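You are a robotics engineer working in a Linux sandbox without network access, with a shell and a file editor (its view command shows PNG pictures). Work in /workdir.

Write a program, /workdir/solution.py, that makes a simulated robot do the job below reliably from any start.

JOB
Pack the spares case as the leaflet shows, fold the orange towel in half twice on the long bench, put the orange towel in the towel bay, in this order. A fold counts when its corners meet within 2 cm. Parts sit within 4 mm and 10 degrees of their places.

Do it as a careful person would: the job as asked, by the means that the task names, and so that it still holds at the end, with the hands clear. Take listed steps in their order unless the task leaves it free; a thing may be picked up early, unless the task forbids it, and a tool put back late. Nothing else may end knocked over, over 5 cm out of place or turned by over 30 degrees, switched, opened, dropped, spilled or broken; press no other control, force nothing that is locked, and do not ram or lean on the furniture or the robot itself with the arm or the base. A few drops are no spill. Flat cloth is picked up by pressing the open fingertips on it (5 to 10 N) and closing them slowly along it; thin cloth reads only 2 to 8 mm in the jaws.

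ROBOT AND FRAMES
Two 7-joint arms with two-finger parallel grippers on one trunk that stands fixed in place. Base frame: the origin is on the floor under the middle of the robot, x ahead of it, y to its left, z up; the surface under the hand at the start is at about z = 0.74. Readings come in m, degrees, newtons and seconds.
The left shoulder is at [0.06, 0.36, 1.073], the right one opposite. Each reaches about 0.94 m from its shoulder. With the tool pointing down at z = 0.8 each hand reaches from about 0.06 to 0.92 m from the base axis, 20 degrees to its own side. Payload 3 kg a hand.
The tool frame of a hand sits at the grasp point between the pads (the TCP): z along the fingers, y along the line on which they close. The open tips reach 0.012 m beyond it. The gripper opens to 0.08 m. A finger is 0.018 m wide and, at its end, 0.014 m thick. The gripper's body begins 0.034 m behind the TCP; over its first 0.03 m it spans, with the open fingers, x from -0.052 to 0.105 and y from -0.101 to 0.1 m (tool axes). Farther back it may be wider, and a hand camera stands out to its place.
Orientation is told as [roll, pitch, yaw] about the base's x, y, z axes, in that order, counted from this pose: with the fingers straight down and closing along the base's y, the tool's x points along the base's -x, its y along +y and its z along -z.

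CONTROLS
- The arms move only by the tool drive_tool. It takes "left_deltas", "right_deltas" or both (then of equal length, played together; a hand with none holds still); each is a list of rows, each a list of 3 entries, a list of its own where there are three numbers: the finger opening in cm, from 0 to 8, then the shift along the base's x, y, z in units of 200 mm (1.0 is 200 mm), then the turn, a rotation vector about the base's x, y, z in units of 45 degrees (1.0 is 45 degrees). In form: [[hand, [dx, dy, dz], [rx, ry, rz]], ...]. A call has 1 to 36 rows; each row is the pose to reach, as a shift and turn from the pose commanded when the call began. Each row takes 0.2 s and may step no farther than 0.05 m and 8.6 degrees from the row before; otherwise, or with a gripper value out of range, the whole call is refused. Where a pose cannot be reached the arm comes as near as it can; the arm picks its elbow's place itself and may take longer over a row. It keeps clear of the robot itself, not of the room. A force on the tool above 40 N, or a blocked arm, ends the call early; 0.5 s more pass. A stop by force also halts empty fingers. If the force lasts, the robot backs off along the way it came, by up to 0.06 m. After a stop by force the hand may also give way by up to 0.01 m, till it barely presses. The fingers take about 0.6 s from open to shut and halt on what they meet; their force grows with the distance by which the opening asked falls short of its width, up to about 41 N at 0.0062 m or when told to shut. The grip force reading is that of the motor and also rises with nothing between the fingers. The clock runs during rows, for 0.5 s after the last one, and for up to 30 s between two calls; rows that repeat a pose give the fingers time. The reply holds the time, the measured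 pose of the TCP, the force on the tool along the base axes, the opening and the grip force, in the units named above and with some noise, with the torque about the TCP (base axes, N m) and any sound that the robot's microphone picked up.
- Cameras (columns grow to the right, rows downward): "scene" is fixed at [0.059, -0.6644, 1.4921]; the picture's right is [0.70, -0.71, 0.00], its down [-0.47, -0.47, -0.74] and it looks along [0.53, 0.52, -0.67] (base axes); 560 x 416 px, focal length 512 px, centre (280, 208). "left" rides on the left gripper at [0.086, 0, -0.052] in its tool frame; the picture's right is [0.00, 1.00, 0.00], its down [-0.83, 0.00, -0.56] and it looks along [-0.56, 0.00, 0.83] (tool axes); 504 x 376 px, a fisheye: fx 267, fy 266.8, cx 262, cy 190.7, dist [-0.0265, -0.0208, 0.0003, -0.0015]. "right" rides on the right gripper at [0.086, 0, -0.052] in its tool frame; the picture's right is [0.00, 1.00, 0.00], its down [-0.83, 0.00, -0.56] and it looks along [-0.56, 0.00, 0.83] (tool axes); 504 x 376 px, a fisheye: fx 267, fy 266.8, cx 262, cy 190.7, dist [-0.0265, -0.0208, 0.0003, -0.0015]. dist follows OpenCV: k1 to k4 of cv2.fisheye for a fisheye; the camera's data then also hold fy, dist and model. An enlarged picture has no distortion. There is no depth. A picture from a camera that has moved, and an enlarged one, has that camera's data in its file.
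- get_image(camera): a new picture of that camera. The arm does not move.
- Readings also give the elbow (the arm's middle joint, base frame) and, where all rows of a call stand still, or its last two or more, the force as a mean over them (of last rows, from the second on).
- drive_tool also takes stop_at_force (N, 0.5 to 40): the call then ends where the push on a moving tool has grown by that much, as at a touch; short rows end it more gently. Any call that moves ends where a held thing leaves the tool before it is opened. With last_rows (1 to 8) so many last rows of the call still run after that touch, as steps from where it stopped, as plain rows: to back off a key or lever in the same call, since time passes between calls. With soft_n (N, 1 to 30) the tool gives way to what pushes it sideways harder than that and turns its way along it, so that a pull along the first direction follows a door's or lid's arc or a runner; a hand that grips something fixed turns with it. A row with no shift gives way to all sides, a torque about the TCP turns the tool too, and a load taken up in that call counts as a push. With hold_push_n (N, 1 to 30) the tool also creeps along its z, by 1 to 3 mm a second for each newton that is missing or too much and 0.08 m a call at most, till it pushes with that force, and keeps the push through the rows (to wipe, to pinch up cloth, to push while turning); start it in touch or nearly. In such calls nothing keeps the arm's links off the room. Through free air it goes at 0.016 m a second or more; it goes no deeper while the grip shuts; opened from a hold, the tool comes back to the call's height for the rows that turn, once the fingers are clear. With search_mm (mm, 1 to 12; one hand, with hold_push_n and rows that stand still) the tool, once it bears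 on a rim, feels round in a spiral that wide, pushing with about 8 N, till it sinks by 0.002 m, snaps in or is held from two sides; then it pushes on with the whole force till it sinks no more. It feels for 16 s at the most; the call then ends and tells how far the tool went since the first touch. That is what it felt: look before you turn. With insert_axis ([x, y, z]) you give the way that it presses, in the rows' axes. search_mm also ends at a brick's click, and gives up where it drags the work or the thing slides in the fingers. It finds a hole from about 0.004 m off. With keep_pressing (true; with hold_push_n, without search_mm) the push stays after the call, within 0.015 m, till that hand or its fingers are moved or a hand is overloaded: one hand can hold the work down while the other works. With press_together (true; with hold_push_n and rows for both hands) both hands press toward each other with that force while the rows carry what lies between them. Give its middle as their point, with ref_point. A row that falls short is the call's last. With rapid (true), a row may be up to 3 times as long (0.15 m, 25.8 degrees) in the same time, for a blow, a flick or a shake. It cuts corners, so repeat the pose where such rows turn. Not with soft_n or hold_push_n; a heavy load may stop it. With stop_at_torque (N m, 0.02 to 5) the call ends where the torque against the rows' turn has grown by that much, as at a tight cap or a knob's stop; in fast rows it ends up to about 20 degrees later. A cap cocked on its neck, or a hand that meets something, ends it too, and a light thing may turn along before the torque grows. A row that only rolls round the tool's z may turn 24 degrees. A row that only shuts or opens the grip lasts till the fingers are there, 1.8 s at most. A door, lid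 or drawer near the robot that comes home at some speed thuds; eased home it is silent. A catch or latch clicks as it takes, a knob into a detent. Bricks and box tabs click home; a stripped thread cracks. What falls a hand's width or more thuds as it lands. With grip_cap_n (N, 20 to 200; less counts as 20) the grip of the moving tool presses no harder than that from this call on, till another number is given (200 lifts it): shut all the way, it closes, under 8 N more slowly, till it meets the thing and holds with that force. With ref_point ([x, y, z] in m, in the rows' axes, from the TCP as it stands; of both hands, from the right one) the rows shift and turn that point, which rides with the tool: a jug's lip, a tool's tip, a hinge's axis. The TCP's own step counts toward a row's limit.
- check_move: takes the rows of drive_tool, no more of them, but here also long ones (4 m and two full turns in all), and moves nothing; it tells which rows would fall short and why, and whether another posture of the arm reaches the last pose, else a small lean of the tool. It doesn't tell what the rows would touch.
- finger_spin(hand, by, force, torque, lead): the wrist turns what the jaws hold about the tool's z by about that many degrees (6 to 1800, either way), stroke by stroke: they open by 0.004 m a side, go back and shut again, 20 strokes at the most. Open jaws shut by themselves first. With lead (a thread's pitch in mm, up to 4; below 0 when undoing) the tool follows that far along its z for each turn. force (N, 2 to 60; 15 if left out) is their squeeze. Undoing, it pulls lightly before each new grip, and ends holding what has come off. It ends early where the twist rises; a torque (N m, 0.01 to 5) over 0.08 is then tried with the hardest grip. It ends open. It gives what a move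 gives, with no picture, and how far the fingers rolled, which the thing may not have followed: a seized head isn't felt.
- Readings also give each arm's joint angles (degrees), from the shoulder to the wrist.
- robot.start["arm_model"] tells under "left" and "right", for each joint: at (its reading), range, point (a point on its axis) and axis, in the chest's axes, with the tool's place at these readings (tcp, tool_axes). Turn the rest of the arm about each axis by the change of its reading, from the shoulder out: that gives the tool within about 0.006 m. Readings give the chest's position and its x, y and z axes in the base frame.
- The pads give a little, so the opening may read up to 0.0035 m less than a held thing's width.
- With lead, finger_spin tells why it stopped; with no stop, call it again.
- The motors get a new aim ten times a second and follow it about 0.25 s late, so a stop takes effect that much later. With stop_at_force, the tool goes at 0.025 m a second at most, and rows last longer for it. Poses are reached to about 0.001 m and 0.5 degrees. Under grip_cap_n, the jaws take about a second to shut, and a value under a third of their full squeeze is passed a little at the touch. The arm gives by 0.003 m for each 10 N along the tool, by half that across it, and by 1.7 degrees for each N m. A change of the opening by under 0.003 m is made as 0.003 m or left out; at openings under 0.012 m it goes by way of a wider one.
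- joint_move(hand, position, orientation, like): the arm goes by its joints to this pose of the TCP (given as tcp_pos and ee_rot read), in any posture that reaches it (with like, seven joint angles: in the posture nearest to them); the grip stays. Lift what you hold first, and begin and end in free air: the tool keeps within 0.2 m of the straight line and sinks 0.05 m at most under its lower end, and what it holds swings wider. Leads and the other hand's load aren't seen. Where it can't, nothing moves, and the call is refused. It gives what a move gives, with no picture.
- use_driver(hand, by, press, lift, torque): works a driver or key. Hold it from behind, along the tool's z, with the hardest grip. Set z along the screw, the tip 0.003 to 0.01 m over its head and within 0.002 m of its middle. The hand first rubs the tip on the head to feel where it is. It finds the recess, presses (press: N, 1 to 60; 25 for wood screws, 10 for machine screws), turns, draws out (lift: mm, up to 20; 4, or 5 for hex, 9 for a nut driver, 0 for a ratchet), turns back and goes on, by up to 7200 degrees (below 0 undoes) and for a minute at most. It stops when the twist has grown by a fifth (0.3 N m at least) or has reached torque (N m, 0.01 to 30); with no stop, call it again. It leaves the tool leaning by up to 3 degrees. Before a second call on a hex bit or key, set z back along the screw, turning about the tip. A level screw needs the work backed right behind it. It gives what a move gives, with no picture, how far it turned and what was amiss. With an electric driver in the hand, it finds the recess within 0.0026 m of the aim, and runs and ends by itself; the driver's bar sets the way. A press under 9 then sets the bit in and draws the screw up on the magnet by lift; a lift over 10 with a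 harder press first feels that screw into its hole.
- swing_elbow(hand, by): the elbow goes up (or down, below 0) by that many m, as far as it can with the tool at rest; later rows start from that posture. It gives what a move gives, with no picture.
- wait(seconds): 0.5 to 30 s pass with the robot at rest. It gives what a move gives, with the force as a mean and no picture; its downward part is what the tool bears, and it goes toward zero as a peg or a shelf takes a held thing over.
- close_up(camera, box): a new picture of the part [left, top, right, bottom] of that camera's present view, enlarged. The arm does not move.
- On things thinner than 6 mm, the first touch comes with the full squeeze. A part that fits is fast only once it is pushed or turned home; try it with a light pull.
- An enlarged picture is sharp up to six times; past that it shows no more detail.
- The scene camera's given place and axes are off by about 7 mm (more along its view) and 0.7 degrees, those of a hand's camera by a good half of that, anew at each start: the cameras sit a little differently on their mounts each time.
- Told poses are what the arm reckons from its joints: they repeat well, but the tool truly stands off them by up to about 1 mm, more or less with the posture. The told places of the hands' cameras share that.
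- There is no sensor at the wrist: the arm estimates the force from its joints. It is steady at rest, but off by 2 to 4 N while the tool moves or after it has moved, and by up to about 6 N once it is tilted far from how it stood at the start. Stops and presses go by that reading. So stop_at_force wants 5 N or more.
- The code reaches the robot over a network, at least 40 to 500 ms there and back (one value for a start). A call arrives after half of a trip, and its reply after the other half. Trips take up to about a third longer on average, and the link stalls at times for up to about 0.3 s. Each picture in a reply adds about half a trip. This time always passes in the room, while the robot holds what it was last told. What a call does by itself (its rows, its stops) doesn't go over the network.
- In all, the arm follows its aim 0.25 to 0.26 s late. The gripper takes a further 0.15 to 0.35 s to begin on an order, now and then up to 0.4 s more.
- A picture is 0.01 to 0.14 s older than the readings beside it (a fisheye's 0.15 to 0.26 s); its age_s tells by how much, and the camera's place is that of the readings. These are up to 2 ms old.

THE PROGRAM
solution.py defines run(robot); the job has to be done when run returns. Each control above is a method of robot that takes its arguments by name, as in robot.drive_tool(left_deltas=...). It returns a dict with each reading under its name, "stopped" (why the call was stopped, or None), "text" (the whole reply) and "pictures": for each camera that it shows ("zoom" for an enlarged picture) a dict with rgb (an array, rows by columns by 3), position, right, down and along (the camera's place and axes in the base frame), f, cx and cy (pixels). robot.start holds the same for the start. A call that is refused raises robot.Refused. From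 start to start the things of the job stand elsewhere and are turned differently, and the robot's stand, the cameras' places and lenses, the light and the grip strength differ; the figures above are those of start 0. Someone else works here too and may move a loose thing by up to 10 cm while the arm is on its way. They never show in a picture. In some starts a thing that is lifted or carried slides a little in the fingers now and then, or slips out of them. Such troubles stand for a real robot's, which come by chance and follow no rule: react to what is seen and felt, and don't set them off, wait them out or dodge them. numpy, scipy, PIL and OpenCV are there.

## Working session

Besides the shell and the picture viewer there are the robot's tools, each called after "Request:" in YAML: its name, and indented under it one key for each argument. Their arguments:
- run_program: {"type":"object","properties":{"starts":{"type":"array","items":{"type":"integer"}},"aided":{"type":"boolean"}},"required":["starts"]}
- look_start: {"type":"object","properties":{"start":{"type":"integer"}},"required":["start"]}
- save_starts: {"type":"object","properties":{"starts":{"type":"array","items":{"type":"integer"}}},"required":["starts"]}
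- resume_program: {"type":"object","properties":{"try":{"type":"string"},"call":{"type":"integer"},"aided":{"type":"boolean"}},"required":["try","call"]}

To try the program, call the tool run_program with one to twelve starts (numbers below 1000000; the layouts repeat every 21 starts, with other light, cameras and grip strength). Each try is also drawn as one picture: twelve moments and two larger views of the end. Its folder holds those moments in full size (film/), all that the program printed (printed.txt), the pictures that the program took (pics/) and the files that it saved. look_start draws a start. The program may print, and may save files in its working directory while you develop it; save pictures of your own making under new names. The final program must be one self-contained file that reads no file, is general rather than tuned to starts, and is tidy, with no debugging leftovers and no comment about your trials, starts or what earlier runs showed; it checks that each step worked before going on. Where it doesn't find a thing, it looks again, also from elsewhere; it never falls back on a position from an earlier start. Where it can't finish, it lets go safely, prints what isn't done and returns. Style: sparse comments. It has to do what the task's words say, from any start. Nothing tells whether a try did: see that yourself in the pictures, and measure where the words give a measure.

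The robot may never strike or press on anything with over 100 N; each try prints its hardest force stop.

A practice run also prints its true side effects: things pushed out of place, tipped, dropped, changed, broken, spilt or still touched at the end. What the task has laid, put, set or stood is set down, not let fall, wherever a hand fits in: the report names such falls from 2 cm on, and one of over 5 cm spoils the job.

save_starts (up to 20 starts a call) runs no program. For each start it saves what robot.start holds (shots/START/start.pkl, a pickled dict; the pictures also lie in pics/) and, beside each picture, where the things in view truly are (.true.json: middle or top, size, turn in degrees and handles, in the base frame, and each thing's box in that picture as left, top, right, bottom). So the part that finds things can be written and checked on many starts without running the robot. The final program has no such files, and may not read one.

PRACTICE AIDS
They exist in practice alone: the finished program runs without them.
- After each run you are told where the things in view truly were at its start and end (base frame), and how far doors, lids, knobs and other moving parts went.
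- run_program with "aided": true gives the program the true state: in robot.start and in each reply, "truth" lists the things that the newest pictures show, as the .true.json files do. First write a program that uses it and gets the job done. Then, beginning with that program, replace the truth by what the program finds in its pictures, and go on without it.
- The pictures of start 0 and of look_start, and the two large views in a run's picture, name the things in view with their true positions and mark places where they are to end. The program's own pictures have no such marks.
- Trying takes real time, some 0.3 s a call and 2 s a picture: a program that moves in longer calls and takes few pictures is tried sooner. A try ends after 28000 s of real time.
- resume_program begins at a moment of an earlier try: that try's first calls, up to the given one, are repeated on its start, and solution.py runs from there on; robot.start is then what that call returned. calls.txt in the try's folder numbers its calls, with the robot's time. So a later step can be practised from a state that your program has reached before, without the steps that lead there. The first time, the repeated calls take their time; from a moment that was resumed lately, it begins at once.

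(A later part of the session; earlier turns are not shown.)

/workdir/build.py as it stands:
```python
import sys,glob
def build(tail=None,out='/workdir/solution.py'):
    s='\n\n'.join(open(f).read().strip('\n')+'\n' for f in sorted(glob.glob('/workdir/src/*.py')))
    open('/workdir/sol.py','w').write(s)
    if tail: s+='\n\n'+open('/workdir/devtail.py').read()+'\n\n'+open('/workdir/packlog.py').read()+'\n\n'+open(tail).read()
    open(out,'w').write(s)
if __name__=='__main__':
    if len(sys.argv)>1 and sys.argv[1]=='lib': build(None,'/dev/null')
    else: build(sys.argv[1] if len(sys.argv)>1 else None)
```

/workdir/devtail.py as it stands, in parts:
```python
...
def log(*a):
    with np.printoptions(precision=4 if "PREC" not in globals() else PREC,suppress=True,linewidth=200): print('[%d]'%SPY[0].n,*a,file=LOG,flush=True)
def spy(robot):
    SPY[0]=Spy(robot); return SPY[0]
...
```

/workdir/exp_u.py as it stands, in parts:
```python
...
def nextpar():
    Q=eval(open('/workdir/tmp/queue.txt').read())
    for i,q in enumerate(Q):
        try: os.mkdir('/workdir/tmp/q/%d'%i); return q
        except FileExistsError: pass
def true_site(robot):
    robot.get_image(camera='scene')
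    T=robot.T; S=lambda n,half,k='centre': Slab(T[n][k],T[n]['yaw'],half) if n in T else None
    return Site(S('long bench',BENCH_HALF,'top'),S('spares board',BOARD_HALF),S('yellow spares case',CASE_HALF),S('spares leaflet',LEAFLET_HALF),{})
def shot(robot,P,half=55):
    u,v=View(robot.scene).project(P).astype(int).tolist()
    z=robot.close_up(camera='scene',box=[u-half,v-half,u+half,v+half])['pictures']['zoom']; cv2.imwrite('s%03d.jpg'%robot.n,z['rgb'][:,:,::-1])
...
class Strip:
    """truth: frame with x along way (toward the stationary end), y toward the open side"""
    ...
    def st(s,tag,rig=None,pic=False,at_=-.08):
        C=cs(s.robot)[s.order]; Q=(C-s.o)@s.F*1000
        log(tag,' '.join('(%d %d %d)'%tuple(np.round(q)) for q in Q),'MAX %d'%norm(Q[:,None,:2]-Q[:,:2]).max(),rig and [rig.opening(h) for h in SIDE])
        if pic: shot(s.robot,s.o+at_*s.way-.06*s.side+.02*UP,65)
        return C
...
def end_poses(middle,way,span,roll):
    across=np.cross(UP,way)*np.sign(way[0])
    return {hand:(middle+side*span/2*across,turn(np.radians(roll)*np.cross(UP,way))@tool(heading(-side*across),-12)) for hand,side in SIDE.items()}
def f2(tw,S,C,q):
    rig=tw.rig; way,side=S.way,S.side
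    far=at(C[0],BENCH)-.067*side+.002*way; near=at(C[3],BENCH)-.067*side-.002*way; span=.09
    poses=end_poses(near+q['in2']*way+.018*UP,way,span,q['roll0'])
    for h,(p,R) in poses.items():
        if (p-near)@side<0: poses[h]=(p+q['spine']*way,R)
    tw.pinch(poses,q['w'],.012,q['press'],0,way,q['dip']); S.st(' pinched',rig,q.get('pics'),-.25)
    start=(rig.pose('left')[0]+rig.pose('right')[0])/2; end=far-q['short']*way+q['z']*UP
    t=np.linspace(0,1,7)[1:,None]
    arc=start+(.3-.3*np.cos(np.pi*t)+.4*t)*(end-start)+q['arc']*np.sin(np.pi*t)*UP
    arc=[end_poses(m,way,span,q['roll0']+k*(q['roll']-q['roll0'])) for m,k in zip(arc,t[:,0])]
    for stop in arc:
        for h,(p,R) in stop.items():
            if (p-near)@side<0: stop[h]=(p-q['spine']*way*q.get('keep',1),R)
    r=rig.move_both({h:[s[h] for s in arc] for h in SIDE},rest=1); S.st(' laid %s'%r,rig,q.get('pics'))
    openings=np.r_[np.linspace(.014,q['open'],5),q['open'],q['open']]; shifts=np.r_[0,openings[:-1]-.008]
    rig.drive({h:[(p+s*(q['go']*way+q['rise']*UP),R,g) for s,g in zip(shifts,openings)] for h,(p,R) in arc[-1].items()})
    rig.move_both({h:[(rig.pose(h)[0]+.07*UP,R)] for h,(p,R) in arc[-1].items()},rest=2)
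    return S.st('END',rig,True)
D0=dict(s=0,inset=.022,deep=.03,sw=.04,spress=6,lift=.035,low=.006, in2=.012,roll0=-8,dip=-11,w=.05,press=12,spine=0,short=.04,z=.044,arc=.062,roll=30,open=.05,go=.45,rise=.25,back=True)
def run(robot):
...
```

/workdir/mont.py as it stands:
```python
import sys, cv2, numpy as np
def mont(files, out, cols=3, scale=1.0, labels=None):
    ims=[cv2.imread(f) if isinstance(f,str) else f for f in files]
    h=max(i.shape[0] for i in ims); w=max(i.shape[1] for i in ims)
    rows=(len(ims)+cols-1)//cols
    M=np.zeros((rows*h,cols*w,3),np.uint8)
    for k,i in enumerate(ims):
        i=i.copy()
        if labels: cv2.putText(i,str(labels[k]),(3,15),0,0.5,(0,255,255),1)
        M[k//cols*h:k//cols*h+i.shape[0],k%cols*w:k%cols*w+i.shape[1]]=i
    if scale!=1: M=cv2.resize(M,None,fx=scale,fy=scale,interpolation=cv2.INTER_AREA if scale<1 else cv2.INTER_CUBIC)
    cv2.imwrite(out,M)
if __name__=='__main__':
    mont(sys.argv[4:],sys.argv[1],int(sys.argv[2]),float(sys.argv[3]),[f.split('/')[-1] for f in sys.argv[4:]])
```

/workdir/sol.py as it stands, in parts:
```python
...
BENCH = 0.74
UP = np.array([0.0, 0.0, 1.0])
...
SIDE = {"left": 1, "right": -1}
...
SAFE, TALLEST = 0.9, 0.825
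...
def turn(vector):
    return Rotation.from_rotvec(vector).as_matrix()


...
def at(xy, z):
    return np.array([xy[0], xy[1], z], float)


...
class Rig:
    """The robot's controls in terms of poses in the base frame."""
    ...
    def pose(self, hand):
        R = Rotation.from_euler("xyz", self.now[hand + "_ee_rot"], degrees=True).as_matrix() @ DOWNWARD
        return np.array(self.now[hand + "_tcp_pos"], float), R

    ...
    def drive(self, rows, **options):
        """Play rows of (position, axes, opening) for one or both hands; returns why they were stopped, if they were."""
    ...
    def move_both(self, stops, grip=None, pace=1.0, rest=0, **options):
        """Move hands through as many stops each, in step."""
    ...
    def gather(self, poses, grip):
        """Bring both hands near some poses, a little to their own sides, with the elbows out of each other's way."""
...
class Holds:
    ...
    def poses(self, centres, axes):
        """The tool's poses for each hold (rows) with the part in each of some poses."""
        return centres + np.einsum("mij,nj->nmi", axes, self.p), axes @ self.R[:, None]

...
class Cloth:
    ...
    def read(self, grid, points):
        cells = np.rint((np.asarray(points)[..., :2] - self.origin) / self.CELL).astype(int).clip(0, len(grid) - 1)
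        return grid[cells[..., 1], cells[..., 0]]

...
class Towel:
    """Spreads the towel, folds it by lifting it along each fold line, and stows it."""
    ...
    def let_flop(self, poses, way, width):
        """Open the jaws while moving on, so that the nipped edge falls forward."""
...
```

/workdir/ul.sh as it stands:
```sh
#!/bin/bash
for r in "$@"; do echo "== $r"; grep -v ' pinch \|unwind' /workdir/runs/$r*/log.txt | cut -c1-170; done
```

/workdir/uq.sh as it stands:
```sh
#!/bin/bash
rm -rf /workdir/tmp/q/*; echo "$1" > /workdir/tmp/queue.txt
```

Request:
resume_program:
  try: "042_start9"
  call: 118
  aided: true

```text
start 9: the program ran to its end; ended at 322 s after 22 calls; force stops 0; side effects: none; picture: runs/060_start9/film.png
truly, at the start (base frame, m): yellow spares case middle [0.558, -0.391, 0.755], turned 151.0 degrees; green grease pot middle [0.566, 0.243, 0.764], turned -78.0 degrees; orange seal pot middle [0.381, 0.262, 0.768], turned 109.0 degrees; blue line spool middle [0.468, 0.208, 0.758], turned 162.0 degrees; teal defog bottle middle [0.602, 0.368, 0.782], turned -58.0 degrees; marker beacon middle [0.501, 0.358, 0.779], turned -4.0 degrees; black valve stopper middle [0.367, 0.369, 0.763], turned -6.0 degrees; brass valve insert middle [0.429, 0.359, 0.76], turned 31.0 degrees; pink mouthpiece middle [0.636, 0.189, 0.751], turned -3.0 degrees; purple torch battery middle [0.614, 0.323, 0.78], turned -50.0 degrees; inflator nipple middle [0.319, 0.325, 0.748], turned 18.0 degrees; orange towel middle [0.592, 0.026, 0.762], its own corners [[0.563, -0.016, 0.743], [0.512, 0.073, 0.743], [0.547, 0.085, 0.785], [0.673, -0.084, 0.743]], 29% lying open; long bench top [0.699, -0.54, 0.74], turned -90.0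 degrees; towel bay top [0.519, -0.463, 0.745], turned 151.0 degrees; spares board middle [0.498, 0.3, 0.748], turned -90.0 degrees
truly, at the end (base frame, m): yellow spares case middle [0.558, -0.391, 0.755], turned 151.0 degrees; green grease pot middle [0.566, 0.243, 0.764], turned -78.0 degrees; orange seal pot middle [0.381, 0.262, 0.768], turned 109.0 degrees; blue line spool middle [0.468, 0.208, 0.758], turned 162.0 degrees; teal defog bottle middle [0.602, 0.368, 0.782], turned -58.0 degrees; marker beacon middle [0.501, 0.358, 0.779], turned -4.0 degrees; black valve stopper middle [0.367, 0.369, 0.763], turned -6.0 degrees; brass valve insert middle [0.429, 0.359, 0.76], turned 31.0 degrees; pink mouthpiece middle [0.636, 0.189, 0.751], turned -3.0 degrees; purple torch battery middle [0.614, 0.323, 0.78], turned -50.0 degrees; inflator nipple middle [0.319, 0.325, 0.748], turned 18.0 degrees; orange towel middle [0.47, -0.012, 0.752], its own corners [[0.41, 0.038, 0.761], [0.386, 0.032, 0.761], [0.391, 0.038, 0.749], [0.391, 0.037, 0.743]], 27% lying open; long bench top [0.699, -0.54, 0.74], turned -90.0 degrees; towel bay top [0.519, -0.463, 0.745], turned 151.0 degrees; spares board middle [0.498, 0.3, 0.748], turned -90.0 degrees
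```

Request:
resume_program:
  try: "042_start9"
  call: 118
  aided: true

```text
start 9: the program ran to its end; ended at 342 s after 36 calls; force stops 0; side effects: none; picture: runs/061_start9/film.png
truly, at the start (base frame, m): yellow spares case middle [0.558, -0.391, 0.755], turned 151.0 degrees; green grease pot middle [0.566, 0.243, 0.764], turned -78.0 degrees; orange seal pot middle [0.381, 0.262, 0.768], turned 109.0 degrees; blue line spool middle [0.468, 0.208, 0.758], turned 162.0 degrees; teal defog bottle middle [0.602, 0.368, 0.782], turned -58.0 degrees; marker beacon middle [0.501, 0.358, 0.779], turned -4.0 degrees; black valve stopper middle [0.367, 0.369, 0.763], turned -6.0 degrees; brass valve insert middle [0.429, 0.359, 0.76], turned 31.0 degrees; pink mouthpiece middle [0.636, 0.189, 0.751], turned -3.0 degrees; purple torch battery middle [0.614, 0.323, 0.78], turned -50.0 degrees; inflator nipple middle [0.319, 0.325, 0.748], turned 18.0 degrees; orange towel middle [0.592, 0.026, 0.762], its own corners [[0.563, -0.016, 0.743], [0.512, 0.073, 0.743], [0.547, 0.085, 0.785], [0.673, -0.084, 0.743]], 29% lying open; long bench top [0.699, -0.54, 0.74], turned -90.0 degrees; towel bay top [0.519, -0.463, 0.745], turned 151.0 degrees; spares board middle [0.498, 0.3, 0.748], turned -90.0 degrees
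truly, at the end (base frame, m): yellow spares case middle [0.558, -0.391, 0.755], turned 151.0 degrees; green grease pot middle [0.566, 0.243, 0.764], turned -78.0 degrees; orange seal pot middle [0.381, 0.262, 0.768], turned 109.0 degrees; blue line spool middle [0.468, 0.208, 0.758], turned 162.0 degrees; teal defog bottle middle [0.602, 0.368, 0.782], turned -58.0 degrees; marker beacon middle [0.501, 0.358, 0.779], turned -4.0 degrees; black valve stopper middle [0.367, 0.369, 0.763], turned -6.0 degrees; brass valve insert middle [0.429, 0.359, 0.76], turned 31.0 degrees; pink mouthpiece middle [0.636, 0.189, 0.751], turned -3.0 degrees; purple torch battery middle [0.614, 0.323, 0.78], turned -50.0 degrees; inflator nipple middle [0.319, 0.325, 0.748], turned 18.0 degrees; orange towel middle [0.461, 0.0, 0.753], its own corners [[0.4, 0.061, 0.769], [0.386, 0.057, 0.756], [0.378, 0.038, 0.748], [0.385, 0.05, 0.743]], 28% lying open; long bench top [0.699, -0.54, 0.74], turned -90.0 degrees; towel bay top [0.519, -0.463, 0.745], turned 151.0 degrees; spares board middle [0.498, 0.3, 0.748], turned -90.0 degrees
```

```bash
cd /workdir; ./ul.sh 060 061; python3 mont.py tmp/o.png 4 .7 runs/060*/s*.jpg runs/061*/s*.jpg
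```

```text
== 060
[4] {'pics': 1}
[6] start (0 0 3) (0 2 10) (-276 1 13) (-276 2 3) MAX 276 None
[14]  pinched (-9 0 3) (-9 1 9) (-250 -10 43) (-244 -9 25) MAX 241 [0.0046, 0.01]
[17]  laid None (-10 2 3) (-10 3 9) (-39 -10 51) (-46 -8 31) MAX 38 [0.0043, 0.0073]
[21] END (-10 2 3) (-10 3 9) (-4 -1 21) (-29 -1 21) MAX 24 [0.0502, 0.0505]
== 061
[4] {'s': 0.012, 'pics': 1}
[6] start (0 0 3) (0 2 10) (-276 1 13) (-276 2 3) MAX 276 None
[14]  top pinched (-5 3 3) (-1 -42 28) (-276 -26 20) (-275 -36 9) MAX 274 [0.0089, 0.0043]
[16]  top laid (-6 9 3) (11 -41 8) (-263 -25 8) (-263 -26 3) MAX 274 [0.0089, 0.0043]
[20] shifted (-9 21 3) (9 0 9) (-263 3 9) (-264 2 3) MAX 273 [0.0443, 0.044]
[28]  pinched (-8 17 3) (1 4 7) (-241 -1 39) (-235 -3 18) MAX 241 [0.0097, 0.0119]
[31]  laid None (-8 17 3) (3 6 7) (-45 11 51) (-67 16 28) MAX 70 [0.0092, 0.0124]
[33]   SHORT run [('right', 'row 6: joint 6 at its end (1 is at the shoulder); short by 0.005 m and 0.0 degrees')]
[35] END (-8 17 3) (2 7 8) (-10 23 16) (-25 23 29) MAX 31 [0.0502, 0.0502]
```

View /workdir/tmp/o.png

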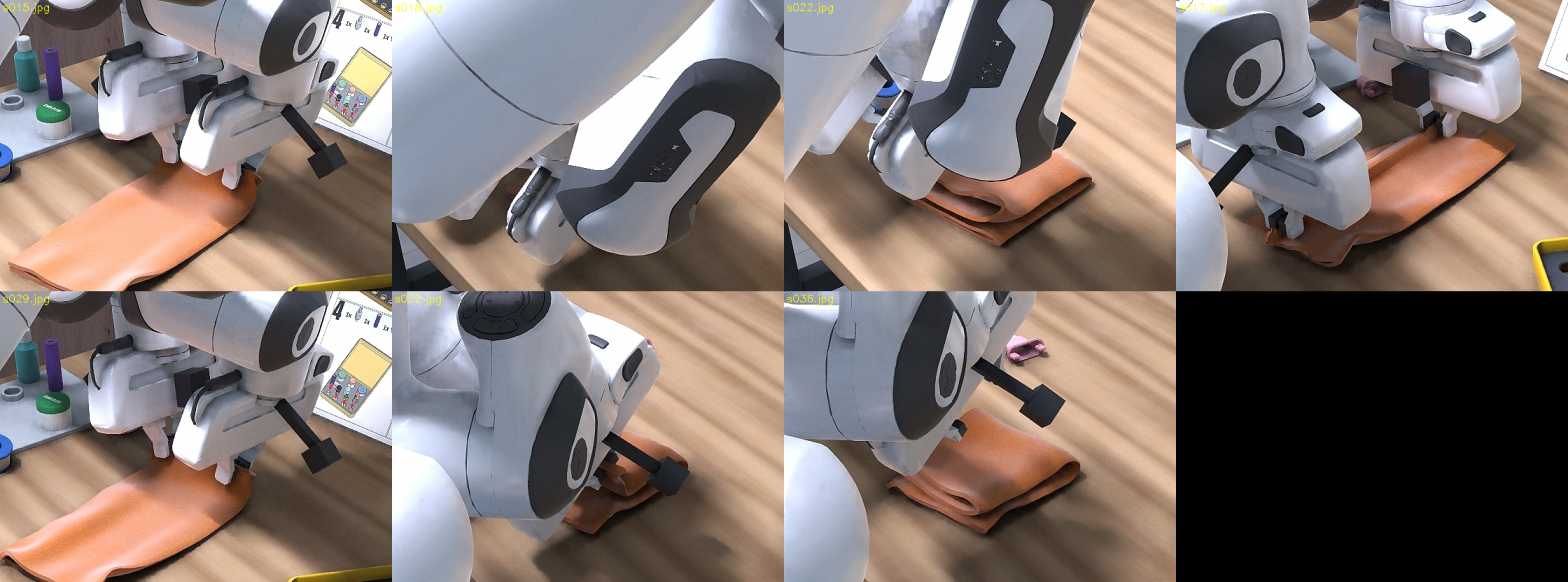

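```bash
cd /workdir && cat > exp_u2.py <<'EOF'
exec(open('/workdir/exp_u.py').read())
def run(robot):
    robot=spy(robot); rig=Rig(robot); site=true_site(robot); site.towel=np.zeros((1,3)); tw=Towel(rig,site)
    ds=nextpar(); S=Strip(robot,True); way,side=S.way,S.side; first=True
    for d in ds:
        q={**D0,**d}; log(d); C=S.st('start')
        near=at(C[2:].mean(0),BENCH)-.067*side-.002*way; poses=end_poses(near+q['in2']*way+.018*UP,way,.09,q['roll0'])
        if first: rig.gather(poses,q['w']); rig.move_both({h:[(at(p,SAFE),R)] for h,(p,R) in poses.items()}); first=False
        rig.move_both({h:[(p+.03*UP,R),(p+.012*UP,R)] for h,(p,R) in poses.items()},q['w'],rest=1)
        w=q['w']; openings=np.r_[[w]*6,np.arange(w,.016,-q.get('step',.006)),[0]*4]
        shifts=np.minimum(w-np.r_[w,openings[:-1]],w-.01)/2
        dips=turn(np.radians(q['dip'])*np.minimum(shifts/(w/2-.01),1)[:,None]**1.5*np.cross(UP,way))
        rig.drive({h:[(p+.006*UP+s*way*q.get('comp',1),dp@R,g) for g,s,dp in zip(openings,shifts,dips)] for h,(p,R) in poses.items()},hold_push_n=q['press'])
        P0={h:rig.pose(h)[0] for h in SIDE}
        rig.move_both({h:[(P0[h]+.035*UP+.008*way,R)] for h,(p,R) in poses.items()},grip=0,rest=2)
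        C=S.st(' pinched',rig,True,-.25); log('   tips rel tcp',(C[2:]-rig.pose('left')[0])@S.F*1000,'z0',(P0['left'][2]-BENCH)*1000)
        rig.move_both({h:[(P0[h]+.006*UP-.003*way,R)] for h,(p,R) in poses.items()},pace=.5)
        tw.let_flop({h:(rig.pose(h)[0],R) for h,(p,R) in poses.items()},-way,w)
EOF
python3 build.py exp_u2.py; ./uq.sh "[[dict(w=.06,in2=.025),dict(w=.07,in2=.03,roll0=-6),dict(w=.06,in2=.037,roll0=0,dip=0),dict(w=.06,in2=.025,press=7),dict(w=.05,in2=.018),dict(w=.06,in2=.025,roll0=-4,dip=-4),dict(w=.07,in2=.04,roll0=-3,dip=-4)]]"
```

```text
(no output)
```

Request:
resume_program:
  try: "042_start9"
  call: 118
  aided: true

```text
start 9: the program ran to its end; ended at 401 s after 71 calls; force stops 0; side effects: none; picture: runs/062_start9/film.png
truly, at the start (base frame, m): yellow spares case middle [0.558, -0.391, 0.755], turned 151.0 degrees; green grease pot middle [0.566, 0.243, 0.764], turned -78.0 degrees; orange seal pot middle [0.381, 0.262, 0.768], turned 109.0 degrees; blue line spool middle [0.468, 0.208, 0.758], turned 162.0 degrees; teal defog bottle middle [0.602, 0.368, 0.782], turned -58.0 degrees; marker beacon middle [0.501, 0.358, 0.779], turned -4.0 degrees; black valve stopper middle [0.367, 0.369, 0.763], turned -6.0 degrees; brass valve insert middle [0.429, 0.359, 0.76], turned 31.0 degrees; pink mouthpiece middle [0.636, 0.189, 0.751], turned -3.0 degrees; purple torch battery middle [0.614, 0.323, 0.78], turned -50.0 degrees; inflator nipple middle [0.319, 0.325, 0.748], turned 18.0 degrees; orange towel middle [0.592, 0.026, 0.762], its own corners [[0.563, -0.016, 0.743], [0.512, 0.073, 0.743], [0.547, 0.085, 0.785], [0.673, -0.084, 0.743]], 29% lying open; long bench top [0.699, -0.54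, 0.74], turned -90.0 degrees; towel bay top [0.519, -0.463, 0.745], turned 151.0 degrees; spares board middle [0.498, 0.3, 0.748], turned -90.0 degrees
truly, at the end (base frame, m): yellow spares case middle [0.558, -0.391, 0.755], turned 151.0 degrees; green grease pot middle [0.566, 0.243, 0.764], turned -78.0 degrees; orange seal pot middle [0.381, 0.262, 0.768], turned 109.0 degrees; blue line spool middle [0.468, 0.208, 0.758], turned 162.0 degrees; teal defog bottle middle [0.602, 0.368, 0.782], turned -58.0 degrees; marker beacon middle [0.501, 0.358, 0.779], turned -4.0 degrees; black valve stopper middle [0.367, 0.369, 0.763], turned -6.0 degrees; brass valve insert middle [0.429, 0.359, 0.76], turned 31.0 degrees; pink mouthpiece middle [0.636, 0.189, 0.751], turned -3.0 degrees; purple torch battery middle [0.614, 0.323, 0.78], turned -50.0 degrees; inflator nipple middle [0.319, 0.325, 0.748], turned 18.0 degrees; orange towel middle [0.55, 0.017, 0.749], its own corners [[0.602, 0.093, 0.747], [0.608, 0.093, 0.743], [0.414, 0.048, 0.749], [0.4, 0.036, 0.743]], 45% lying open; long bench top [0.699, -0.54, 0.74], turned -90.0 degrees; towel bay top [0.519, -0.463, 0.745], turned 151.0 degrees; spares board middle [0.498, 0.3, 0.748], turned -90.0 degrees; spares leaflet middle [0.938, -0.09, 0.873], turned -83.0 degrees
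```

```bash
cd /workdir; ./ul.sh 062 | tr '\n' ' ' | sed 's/\[[0-9]*\] {/\n{/g'; python3 mont.py tmp/o.png 4 .7 runs/062*/s*.jpg
```

```text
== 062 
{'w': 0.06, 'in2': 0.025} [6] start (0 0 3) (0 2 10) (-276 1 13) (-276 2 3) MAX 276 None [13]  pinched (-9 2 3) (-8 3 9) (-221 -3 44) (-218 -8 34) MAX 212 [0.0081, 0.0076] [14]    tips rel tcp [[ -3.  21.  -3.]  [ -1.  16. -13.]] z0 18.000000000000014 
{'w': 0.07, 'in2': 0.03, 'roll0': -6} [18] start (-9 2 3) (-8 3 9) (-281 -3 8) (-276 -8 3) MAX 272 None [22]  pinched (-12 1 3) (-13 3 9) (-220 -5 40) (-214 -10 36) MAX 208 [0.0105, 0.0103] [23]    tips rel tcp [[ -9.  25.  -7.]  [ -3.  20. -11.]] z0 17.900000000000027 
{'w': 0.06, 'in2': 0.037, 'roll0': 0, 'dip': 0} [27] start (-12 0 3) (-13 2 9) (-284 -6 5) (-277 -6 3) MAX 271 None [31]  pinched (-13 -5 3) (-17 -2 9) (-234 -11 20) (-223 -8 17) MAX 220 [0.01, 0.0095] [32]    tips rel tcp [[-22.  20. -27.]  [-11.  23. -30.]] z0 18.80000000000004 
{'w': 0.06, 'in2': 0.025, 'press': 7} [36] start (-13 -5 3) (-18 -1 9) (-278 -2 4) (-266 -15 3) MAX 264 None [40]  pinched (-8 -5 3) (-16 0 9) (-226 -6 36) (-214 -10 34) MAX 218 [0.0089, 0.0095] [41]    tips rel tcp [[-12.  27. -15.]  [  1.  23. -17.]] z0 18.299999999999983 
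{'w': 0.05, 'in2': 0.018} [45] start (-10 -7 3) (-18 -2 9) (-263 0 4) (-246 -3 3) MAX 253 None [49]  pinched (-9 -6 3) (-18 -1 9) (-217 -1 35) (-210 -2 39) MAX 208 [0.0095, 0.0119] [50]    tips rel tcp [[ -8.  25. -13.]  [ -1.  23.  -9.]] z0 18.70000000000005 
{'w': 0.06, 'in2': 0.025, 'roll0': -4, 'dip': -4} [54] start (-10 -5 3) (-24 4 9) (-255 2 3) (-236 -1 3) MAX 245 None [58]  pinched (-4 -7 3) (-17 1 9) (-207 -5 6) (-187 2 30) MAX 202 [0.0105, 0.0092] [59]    tips rel tcp [[-18.  19. -42.]  [  2.  25. -18.]] z0 19.399999999999974 
{'w': 0.07, 'in2': 0.04, 'roll0': -3, 'dip': -4} [63] start (-9 -6 3) (-23 1 9) (-220 -1 3) (-213 1 8) MAX 211 None [67]  pinched (10 -11 3) (-5 -2 9) (-158 -2 3) (-150 0 8) MAX 168 [0.0113, 0.0084] [68]    tips rel tcp [[-18.  21. -51.]  [-10.  23. -46.]] z0 24.800000000000043 
```

View /workdir/tmp/o.png

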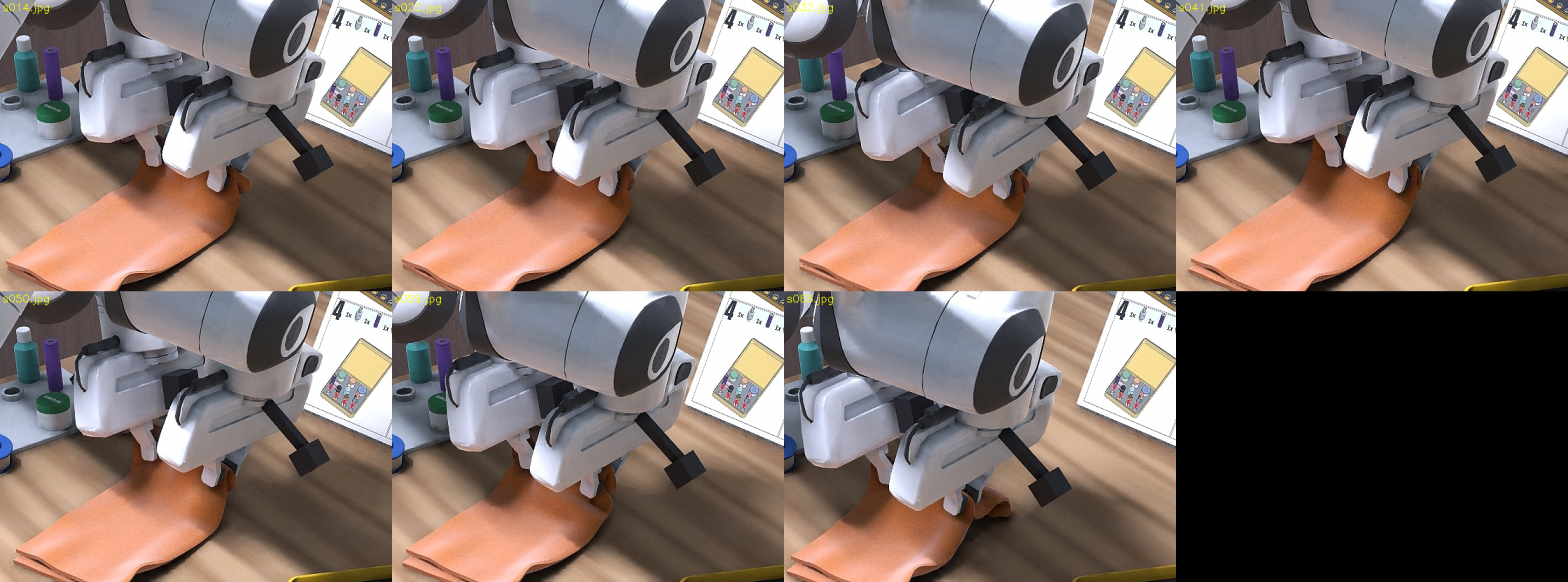

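```bash
cd /workdir && python3 - <<'EOF'
s=open('exp_u.py').read()
a=s.index("    for h,(p,R) in poses.items():\n        if (p-near)@side<0: poses")
b=s.index("    start=(rig.pose('left')")
s=s[:a]+'''    rig.gather(poses,q['w']); rig.move_both({h:[(at(p,SAFE),R),(p+.03*UP,R),(p+.012*UP,R)] for h,(p,R) in poses.items()},q['w'],rest=1)
    w=q['w']; openings=np.r_[[w]*6,np.arange(w,.016,-q.get('step',.006)),[0]*4]
    shifts=np.minimum(w-np.r_[w,openings[:-1]],w-.01)/2
    dips=turn(np.radians(q['dip'])*np.minimum(shifts/(w/2-.01),1)[:,None]**1.5*np.cross(UP,way))
    rig.drive({h:[(p+.006*UP+s*way*q.get('comp',1),dp@R,g) for g,s,dp in zip(openings,shifts,dips)] for h,(p,R) in poses.items()},hold_push_n=q['press'])
    S.st(' shut',rig)
    rig.move_both({h:[(rig.pose(h)[0]+.03*UP+.012*way,R)] for h,(p,R) in poses.items()},grip=0,rest=2)
    C=S.st(' pinched',rig); log('   tips rel tcp',(C[2:]-rig.pose('left')[0])@S.F*1000)
    if q.get('track',1): far=at(C[0],BENCH)-.067*side+.002*way
'''+s[b:]
a=s.index("    for stop in arc:"); b=s.index("    r=rig.move_both({h:[s[h]")
s=s[:a]+s[b:]
s=s.replace("in2=.012","in2=.025").replace("w=.05,press","w=.06,press")
open('exp_u.py','w').write(s)
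EOF
python3 build.py exp_u.py; ./uq.sh "[dict(short=.04),dict(w=.07,in2=.03,roll0=-6,short=.045,open=.06)]"
```

```text
(no output)
```

Request:
resume_program:
  try: "042_start9"
  call: 118
  aided: true

```text
start 9: the program ran to its end; ended at 318 s after 19 calls; force stops 0; side effects: none; picture: runs/063_start9/film.png
truly, at the start (base frame, m): yellow spares case middle [0.558, -0.391, 0.755], turned 151.0 degrees; green grease pot middle [0.566, 0.243, 0.764], turned -78.0 degrees; orange seal pot middle [0.381, 0.262, 0.768], turned 109.0 degrees; blue line spool middle [0.468, 0.208, 0.758], turned 162.0 degrees; teal defog bottle middle [0.602, 0.368, 0.782], turned -58.0 degrees; marker beacon middle [0.501, 0.358, 0.779], turned -4.0 degrees; black valve stopper middle [0.367, 0.369, 0.763], turned -6.0 degrees; brass valve insert middle [0.429, 0.359, 0.76], turned 31.0 degrees; pink mouthpiece middle [0.636, 0.189, 0.751], turned -3.0 degrees; purple torch battery middle [0.614, 0.323, 0.78], turned -50.0 degrees; inflator nipple middle [0.319, 0.325, 0.748], turned 18.0 degrees; orange towel middle [0.592, 0.026, 0.762], its own corners [[0.563, -0.016, 0.743], [0.512, 0.073, 0.743], [0.547, 0.085, 0.785], [0.673, -0.084, 0.743]], 29% lying open; long bench top [0.699, -0.54, 0.74], turned -90.0 degrees; towel bay top [0.519, -0.463, 0.745], turned 151.0 degrees; spares board middle [0.498, 0.3, 0.748], turned -90.0 degrees
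truly, at the end (base frame, m): yellow spares case middle [0.558, -0.391, 0.755], turned 151.0 degrees; green grease pot middle [0.566, 0.243, 0.764], turned -78.0 degrees; orange seal pot middle [0.381, 0.262, 0.768], turned 109.0 degrees; blue line spool middle [0.468, 0.208, 0.758], turned 162.0 degrees; teal defog bottle middle [0.602, 0.368, 0.782], turned -58.0 degrees; marker beacon middle [0.501, 0.358, 0.779], turned -4.0 degrees; black valve stopper middle [0.367, 0.369, 0.763], turned -6.0 degrees; brass valve insert middle [0.429, 0.359, 0.76], turned 31.0 degrees; pink mouthpiece middle [0.636, 0.189, 0.751], turned -3.0 degrees; purple torch battery middle [0.614, 0.323, 0.78], turned -50.0 degrees; inflator nipple middle [0.319, 0.325, 0.748], turned 18.0 degrees; orange towel middle [0.457, -0.013, 0.754], its own corners [[0.388, 0.029, 0.767], [0.365, 0.027, 0.758], [0.385, 0.036, 0.749], [0.385, 0.034, 0.743]], 27% lying open; long bench top [0.699, -0.54, 0.74], turned -90.0 degrees; towel bay top [0.519, -0.463, 0.745], turned 151.0 degrees; spares board middle [0.498, 0.3, 0.748], turned -90.0 degrees
```

Request:
resume_program:
  try: "042_start9"
  call: 118
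  aided: true

```text
start 9: the program ran to its end; ended at 318 s after 19 calls; force stops 0; side effects: none; picture: runs/064_start9/film.png
truly, at the start (base frame, m): yellow spares case middle [0.558, -0.391, 0.755], turned 151.0 degrees; green grease pot middle [0.566, 0.243, 0.764], turned -78.0 degrees; orange seal pot middle [0.381, 0.262, 0.768], turned 109.0 degrees; blue line spool middle [0.468, 0.208, 0.758], turned 162.0 degrees; teal defog bottle middle [0.602, 0.368, 0.782], turned -58.0 degrees; marker beacon middle [0.501, 0.358, 0.779], turned -4.0 degrees; black valve stopper middle [0.367, 0.369, 0.763], turned -6.0 degrees; brass valve insert middle [0.429, 0.359, 0.76], turned 31.0 degrees; pink mouthpiece middle [0.636, 0.189, 0.751], turned -3.0 degrees; purple torch battery middle [0.614, 0.323, 0.78], turned -50.0 degrees; inflator nipple middle [0.319, 0.325, 0.748], turned 18.0 degrees; orange towel middle [0.592, 0.026, 0.762], its own corners [[0.563, -0.016, 0.743], [0.512, 0.073, 0.743], [0.547, 0.085, 0.785], [0.673, -0.084, 0.743]], 29% lying open; long bench top [0.699, -0.54, 0.74], turned -90.0 degrees; towel bay top [0.519, -0.463, 0.745], turned 151.0 degrees; spares board middle [0.498, 0.3, 0.748], turned -90.0 degrees
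truly, at the end (base frame, m): yellow spares case middle [0.558, -0.391, 0.755], turned 151.0 degrees; green grease pot middle [0.566, 0.243, 0.764], turned -78.0 degrees; orange seal pot middle [0.381, 0.262, 0.768], turned 109.0 degrees; blue line spool middle [0.468, 0.208, 0.758], turned 162.0 degrees; teal defog bottle middle [0.602, 0.368, 0.782], turned -58.0 degrees; marker beacon middle [0.501, 0.358, 0.779], turned -4.0 degrees; black valve stopper middle [0.367, 0.369, 0.763], turned -6.0 degrees; brass valve insert middle [0.429, 0.359, 0.76], turned 31.0 degrees; pink mouthpiece middle [0.636, 0.189, 0.751], turned -3.0 degrees; purple torch battery middle [0.614, 0.323, 0.78], turned -50.0 degrees; inflator nipple middle [0.319, 0.325, 0.748], turned 18.0 degrees; orange towel middle [0.457, -0.013, 0.753], its own corners [[0.385, 0.028, 0.767], [0.363, 0.025, 0.757], [0.385, 0.034, 0.748], [0.385, 0.033, 0.743]], 28% lying open; long bench top [0.699, -0.54, 0.74], turned -90.0 degrees; towel bay top [0.519, -0.463, 0.745], turned 151.0 degrees; spares board middle [0.498, 0.3, 0.748], turned -90.0 degrees
```

```bash
cd /workdir; ./ul.sh 063 064; python3 mont.py tmp/o.png 4 .7 runs/063*/s*.jpg runs/064*/s*.jpg
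```

```text
== 063
[4] {'short': 0.04}
[6] start (0 0 3) (0 2 10) (-276 1 13) (-276 2 3) MAX 276 None
[11]  shut (-9 1 3) (-9 2 9) (-231 -2 15) (-228 -6 5) MAX 222 [0.0081, 0.0084]
[13]  pinched (-3 0 3) (-3 1 9) (-216 -2 39) (-215 -6 29) MAX 212 [0.0078, 0.0078]
[13]    tips rel tcp [[ -2.  20.  -3.]
 [ -1.  16. -13.]]
[15]  laid None (-3 1 3) (-4 2 10) (-45 -3 43) (-52 -7 32) MAX 49 [0.0073, 0.0076]
[18] END (-3 1 3) (-4 3 9) (18 0 18) (-5 -4 27) MAX 23 [0.0502, 0.0497]
== 064
[4] {'w': 0.07, 'in2': 0.03, 'roll0': -6, 'short': 0.045, 'open': 0.06}
[6] start (0 0 3) (0 2 10) (-276 1 13) (-276 2 3) MAX 276 None
[11]  shut (-3 -1 3) (-3 0 9) (-225 -2 14) (-223 -4 7) MAX 222 [0.0103, 0.0081]
[13]  pinched (-2 -1 3) (-2 -1 9) (-210 -1 40) (-207 -3 32) MAX 208 [0.0086, 0.0081]
[13]    tips rel tcp [[ -5.  22.  -2.]
 [ -3.  20. -10.]]
[15]  laid None (-3 0 3) (-3 1 10) (-49 -3 44) (-55 -4 35) MAX 51 [0.0081, 0.0078]
[18] END (-3 0 3) (-3 1 8) (20 -2 17) (-2 -5 27) MAX 23 [0.0602, 0.0605]
```

```bash
cd /workdir && cat > exp_u3.py <<'EOF'
exec(open('/workdir/exp_u.py').read())
def grab(tw,S,C,q):
    rig=tw.rig; way,side=S.way,S.side
    near=at(C[3],BENCH)-.067*side-.002*way
    poses=end_poses(near+q['in2']*way+.018*UP,way,.09,q['roll0'])
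    rig.gather(poses,q['w']); rig.move_both({h:[(at(p,SAFE),R),(p+.03*UP,R),(p+.012*UP,R)] for h,(p,R) in poses.items()},q['w'],rest=1)
    w=q['w']; openings=np.r_[[w]*6,np.arange(w,.016,-q.get('step',.006)),[0]*4]
    shifts=np.minimum(w-np.r_[w,openings[:-1]],w-.01)/2
    dips=turn(np.radians(q['dip'])*np.minimum(shifts/(w/2-.01),1)[:,None]**1.5*np.cross(UP,way))
    rig.drive({h:[(p+.006*UP+s*way*q.get('comp',1),dp@R,g) for g,s,dp in zip(openings,shifts,dips)] for h,(p,R) in poses.items()},hold_push_n=q['press'])
    rig.move_both({h:[(rig.pose(h)[0]+.03*UP+.012*way,R)] for h,(p,R) in poses.items()},grip=0,rest=2)
    return S.st(' pinched',rig)
def run(robot):
    robot=spy(robot); rig=Rig(robot); site=true_site(robot); site.towel=np.zeros((1,3)); tw=Towel(rig,site)
    d=nextpar(); q={**D0,**dict(R1=60,short=.05,x0=0,pace=.7),**d}; log(d); S=Strip(robot,True); C=S.st('start'); way,side=S.way,S.side
    C=grab(tw,S,C,q); o=S.o-.067*side+q['x0']*way; R1=q['R1']
    def through(stops,**k):
        P=[end_poses(o+x*way+z*UP,way,.09,r) for x,z,r in stops]; r=rig.move_both({h:[p[h] for p in P] for h in SIDE},**k)
        if r: log('STOP',r)
        return P[-1]
    through([(-.15,.15,0),(-.07,.24,0),(-.02,.29,0)],rest=3); S.st(' hang0',rig)
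    through([(0,.28,R1)],rest=3); S.st(' hang',rig); shot(robot,o+.14*UP,110)
    through([(-.005,.245,R1),(-.045,.19,R1),(-.1,.14,R1),(-.14,.11,R1)],rest=2,pace=q['pace']); C=S.st(' half',rig); shot(robot,o-.08*way+.05*UP,80)
    o=at(C[:2].mean(0),BENCH)-.067*side+.002*way
    last=through([(-.1,.095,45),(-.065,.065,35),(-q['short'],q['z'],q['roll'])],rest=1); S.st(' laid',rig)
    openings=np.r_[np.linspace(.014,q['open'],5),q['open'],q['open']]; shifts=np.r_[0,openings[:-1]-.008]
    rig.drive({h:[(p+s*(q['go']*way+q['rise']*UP),R,g) for s,g in zip(shifts,openings)] for h,(p,R) in last.items()})
    rig.move_both({h:[(rig.pose(h)[0]+.07*UP,R)] for h,(p,R) in last.items()},rest=2)
    S.st('END',rig,True)
EOF
python3 build.py exp_u3.py; ./uq.sh "[dict()]"
```

```text
(no output)
```

Request:
resume_program:
  try: "042_start9"
  call: 118
  aided: true

```text
start 9: the program ran to its end; ended at 330 s after 26 calls; force stops 0; side effects: none; picture: runs/065_start9/film.png
truly, at the start (base frame, m): yellow spares case middle [0.558, -0.391, 0.755], turned 151.0 degrees; green grease pot middle [0.566, 0.243, 0.764], turned -78.0 degrees; orange seal pot middle [0.381, 0.262, 0.768], turned 109.0 degrees; blue line spool middle [0.468, 0.208, 0.758], turned 162.0 degrees; teal defog bottle middle [0.602, 0.368, 0.782], turned -58.0 degrees; marker beacon middle [0.501, 0.358, 0.779], turned -4.0 degrees; black valve stopper middle [0.367, 0.369, 0.763], turned -6.0 degrees; brass valve insert middle [0.429, 0.359, 0.76], turned 31.0 degrees; pink mouthpiece middle [0.636, 0.189, 0.751], turned -3.0 degrees; purple torch battery middle [0.614, 0.323, 0.78], turned -50.0 degrees; inflator nipple middle [0.319, 0.325, 0.748], turned 18.0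 degrees; orange towel middle [0.592, 0.026, 0.762], its own corners [[0.563, -0.016, 0.743], [0.512, 0.073, 0.743], [0.547, 0.085, 0.785], [0.673, -0.084, 0.743]], 29% lying open; long bench top [0.699, -0.54, 0.74], turned -90.0 degrees; towel bay top [0.519, -0.463, 0.745], turned 151.0 degrees; spares board middle [0.498, 0.3, 0.748], turned -90.0 degrees
truly, at the end (base frame, m): yellow spares case middle [0.558, -0.391, 0.755], turned 151.0 degrees; green grease pot middle [0.566, 0.243, 0.764], turned -78.0 degrees; orange seal pot middle [0.381, 0.262, 0.768], turned 109.0 degrees; blue line spool middle [0.468, 0.208, 0.758], turned 162.0 degrees; teal defog bottle middle [0.602, 0.368, 0.782], turned -58.0 degrees; marker beacon middle [0.501, 0.358, 0.779], turned -4.0 degrees; black valve stopper middle [0.367, 0.369, 0.763], turned -6.0 degrees; brass valve insert middle [0.429, 0.359, 0.76], turned 31.0 degrees; pink mouthpiece middle [0.636, 0.189, 0.751], turned -3.0 degrees; purple torch battery middle [0.614, 0.323, 0.78], turned -50.0 degrees; inflator nipple middle [0.319, 0.325, 0.748], turned 18.0 degrees; orange towel middle [0.476, -0.016, 0.754], its own corners [[0.44, 0.035, 0.773], [0.413, 0.029, 0.774], [0.388, 0.032, 0.743], [0.448, 0.035, 0.743]], 29% lying open; long bench top [0.699, -0.54, 0.74], turned -90.0 degrees; towel bay top [0.519, -0.463, 0.745], turned 151.0 degrees; spares board middle [0.498, 0.3, 0.748], turned -90.0 degrees
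```

```bash
cd /workdir; ./ul.sh 065; python3 mont.py tmp/o.png 4 .8 runs/065*/s*.jpg; cut -c1-420 runs/065*/drive.txt | tail -7
```

```text
== 065
[4] {}
[6] start (0 0 3) (0 2 10) (-276 1 13) (-276 2 3) MAX 276 None
[12]  pinched (-3 1 3) (-4 2 9) (-217 -3 40) (-215 -5 32) MAX 213 [0.0081, 0.0078]
[14]  hang0 (4 -19 36) (17 5 55) (-23 -3 287) (-22 -5 278) MAX 41 [0.0078, 0.0076]
[15]   SHORT through [('left', 'row 6: the arm would meet the other arm; short by 0.004 m and 10.0 degrees')]
[15] STOP out of reach
[16]  hang (-33 -19 31) (-9 1 45) (-12 -2 284) (-20 -4 275) MAX 31 [0.0073, 0.0073]
[18]   SHORT through [('right', 'row 13: joint 5 at its end (1 is at the shoulder); short by 0.003 m and 0.0 degrees')]
[18] STOP out of reach
[19]  half (-63 -14 3) (-8 -3 3) (-143 -1 111) (-154 -3 105) MAX 146 [0.007, 0.0073]
[22]  laid (-65 -14 3) (-7 -2 3) (-86 -10 42) (-93 -12 32) MAX 86 [0.007, 0.007]
[25] END (-65 -14 3) (-6 -2 3) (-29 -11 34) (-57 -12 33) MAX 60 [0.0497, 0.0505]
11 308.3 54 [('l', 4, [0.594, 0.0653, 0.783], [-9.0, -11.8, -73.2], [-0.2, 0.3, -0.6], 0.0081, 25.6, [-6.0, 43.0, 32.2, 113.2, -13.3, 29.8, -43.6]), ('r', 4, [0.6164, -0.0171, 0.7817], [8.9, -11.8, 103.2], [-0.2, 1.0, -2.6], 0.0078, 18.6, [8.1, 47.7, 23.6, 96.7, -5.6, 44.7, -74.5])] {}  
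13 312.0 73 [('l', 11, [0.4069, 0.0151, 1.0294], [0.2, -12.1, -74.9], [0.5, -4.1, 0.5], 0.0078, 25.9, [7.9, -14.0, 35.2, 140.7, 21.4, 42.3, -46.6]), ('r', 11, [0.4293, -0.0699, 1.0296], [-0.1, -12.0, 105.0], [-1.1, 4.8, -0.8], 0.0076, 18.9, [-3.0, -15.2, 37.0, 139.4, 26.4, 51.9, -87.9])] {}  
15 317.0 97 [('l', 11, [0.396, 0.013, 1.0239], [36.0, -10.2, -82.3], [1.1, -4.8, 0.6], 0.0073, 24.5, [-9.3, -29.6, 61.2, 153.9, -5.3, 14.9, -19.7]), ('r', 11, [0.4155, -0.0744, 1.0232], [-45.6, -9.0, 114.1], [-0.2, 3.8, -1.0], 0.0073, 18.3, [71.4, -22.2, -43.1, 152.9, -110.2, 9.2, 20.5])] {}  ['left hand out of reach, approached as far as the arm can: row 6 (row 6: the arm would meet the other arm; short by 0.004 m a
18 322.1 121 [('l', 15, [0.5229, 0.0468, 0.8497], [60.2, -5.9, -85.4], [2.5, -7.2, 0.5], 0.007, 22.8, [-66.3, -73.1, 112.3, 143.4, -5.7, -23.8, 7.2]), ('r', 15, [0.5435, -0.0406, 0.8507], [-60.6, -5.9, 115.4], [-0.4, 3.8, -2.0], 0.0073, 17.7, [139.8, -57.7, -114.0, 134.7, -163.9, 46.1, 33.4])] {}  ['right hand out of reach, approached as far as the arm can: row 13 (row 13: joint 5 at its end (1 is at the shoulder); s
21 324.9 136 [('l', 6, [0.47, 0.0246, 0.7831], [31.2, -10.1, -81.3], [1.2, -4.8, 2.3], 0.007, 21.9, [-89.3, -44.5, 130.6, 140.8, -25.2, -18.3, 4.7]), ('r', 6, [0.4939, -0.0618, 0.7852], [-30.6, -10.4, 111.2], [0.1, 4.0, -0.2], 0.007, 17.0, [145.6, -53.7, -123.7, 131.6, -128.2, 27.7, 14.6])] {}  
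23 327.4 150 [('l', 7, [0.453, 0.0204, 0.795], [30.0, -10.6, -80.7], [-0.1, -2.1, 0.8], 0.0497, 0.0, [-86.7, -40.7, 129.7, 143.3, -25.4, -16.5, 5.0]), ('r', 7, [0.4777, -0.0695, 0.794], [-30.6, -10.1, 111.0], [1.0, -0.2, -1.1], 0.0505, 0.0, [143.6, -50.8, -122.1, 135.2, -128.8, 27.9, 16.8])] {}  
24 328.9 156 [('l', 4, [0.4532, 0.0199, 0.8651], [30.7, -10.3, -81.3], [-0.5, -0.9, -0.8], 0.0497, 0.1, [-77.5, -28.4, 119.1, 146.6, -28.3, -7.5, 0.7]), ('r', 4, [0.4776, -0.0688, 0.8642], [-30.6, -10.1, 111.0], [-0.1, 0.2, -3.1], 0.0505, 0.1, [138.3, -38.3, -114.9, 138.9, -114.6, 21.2, 10.9])] {}  
```

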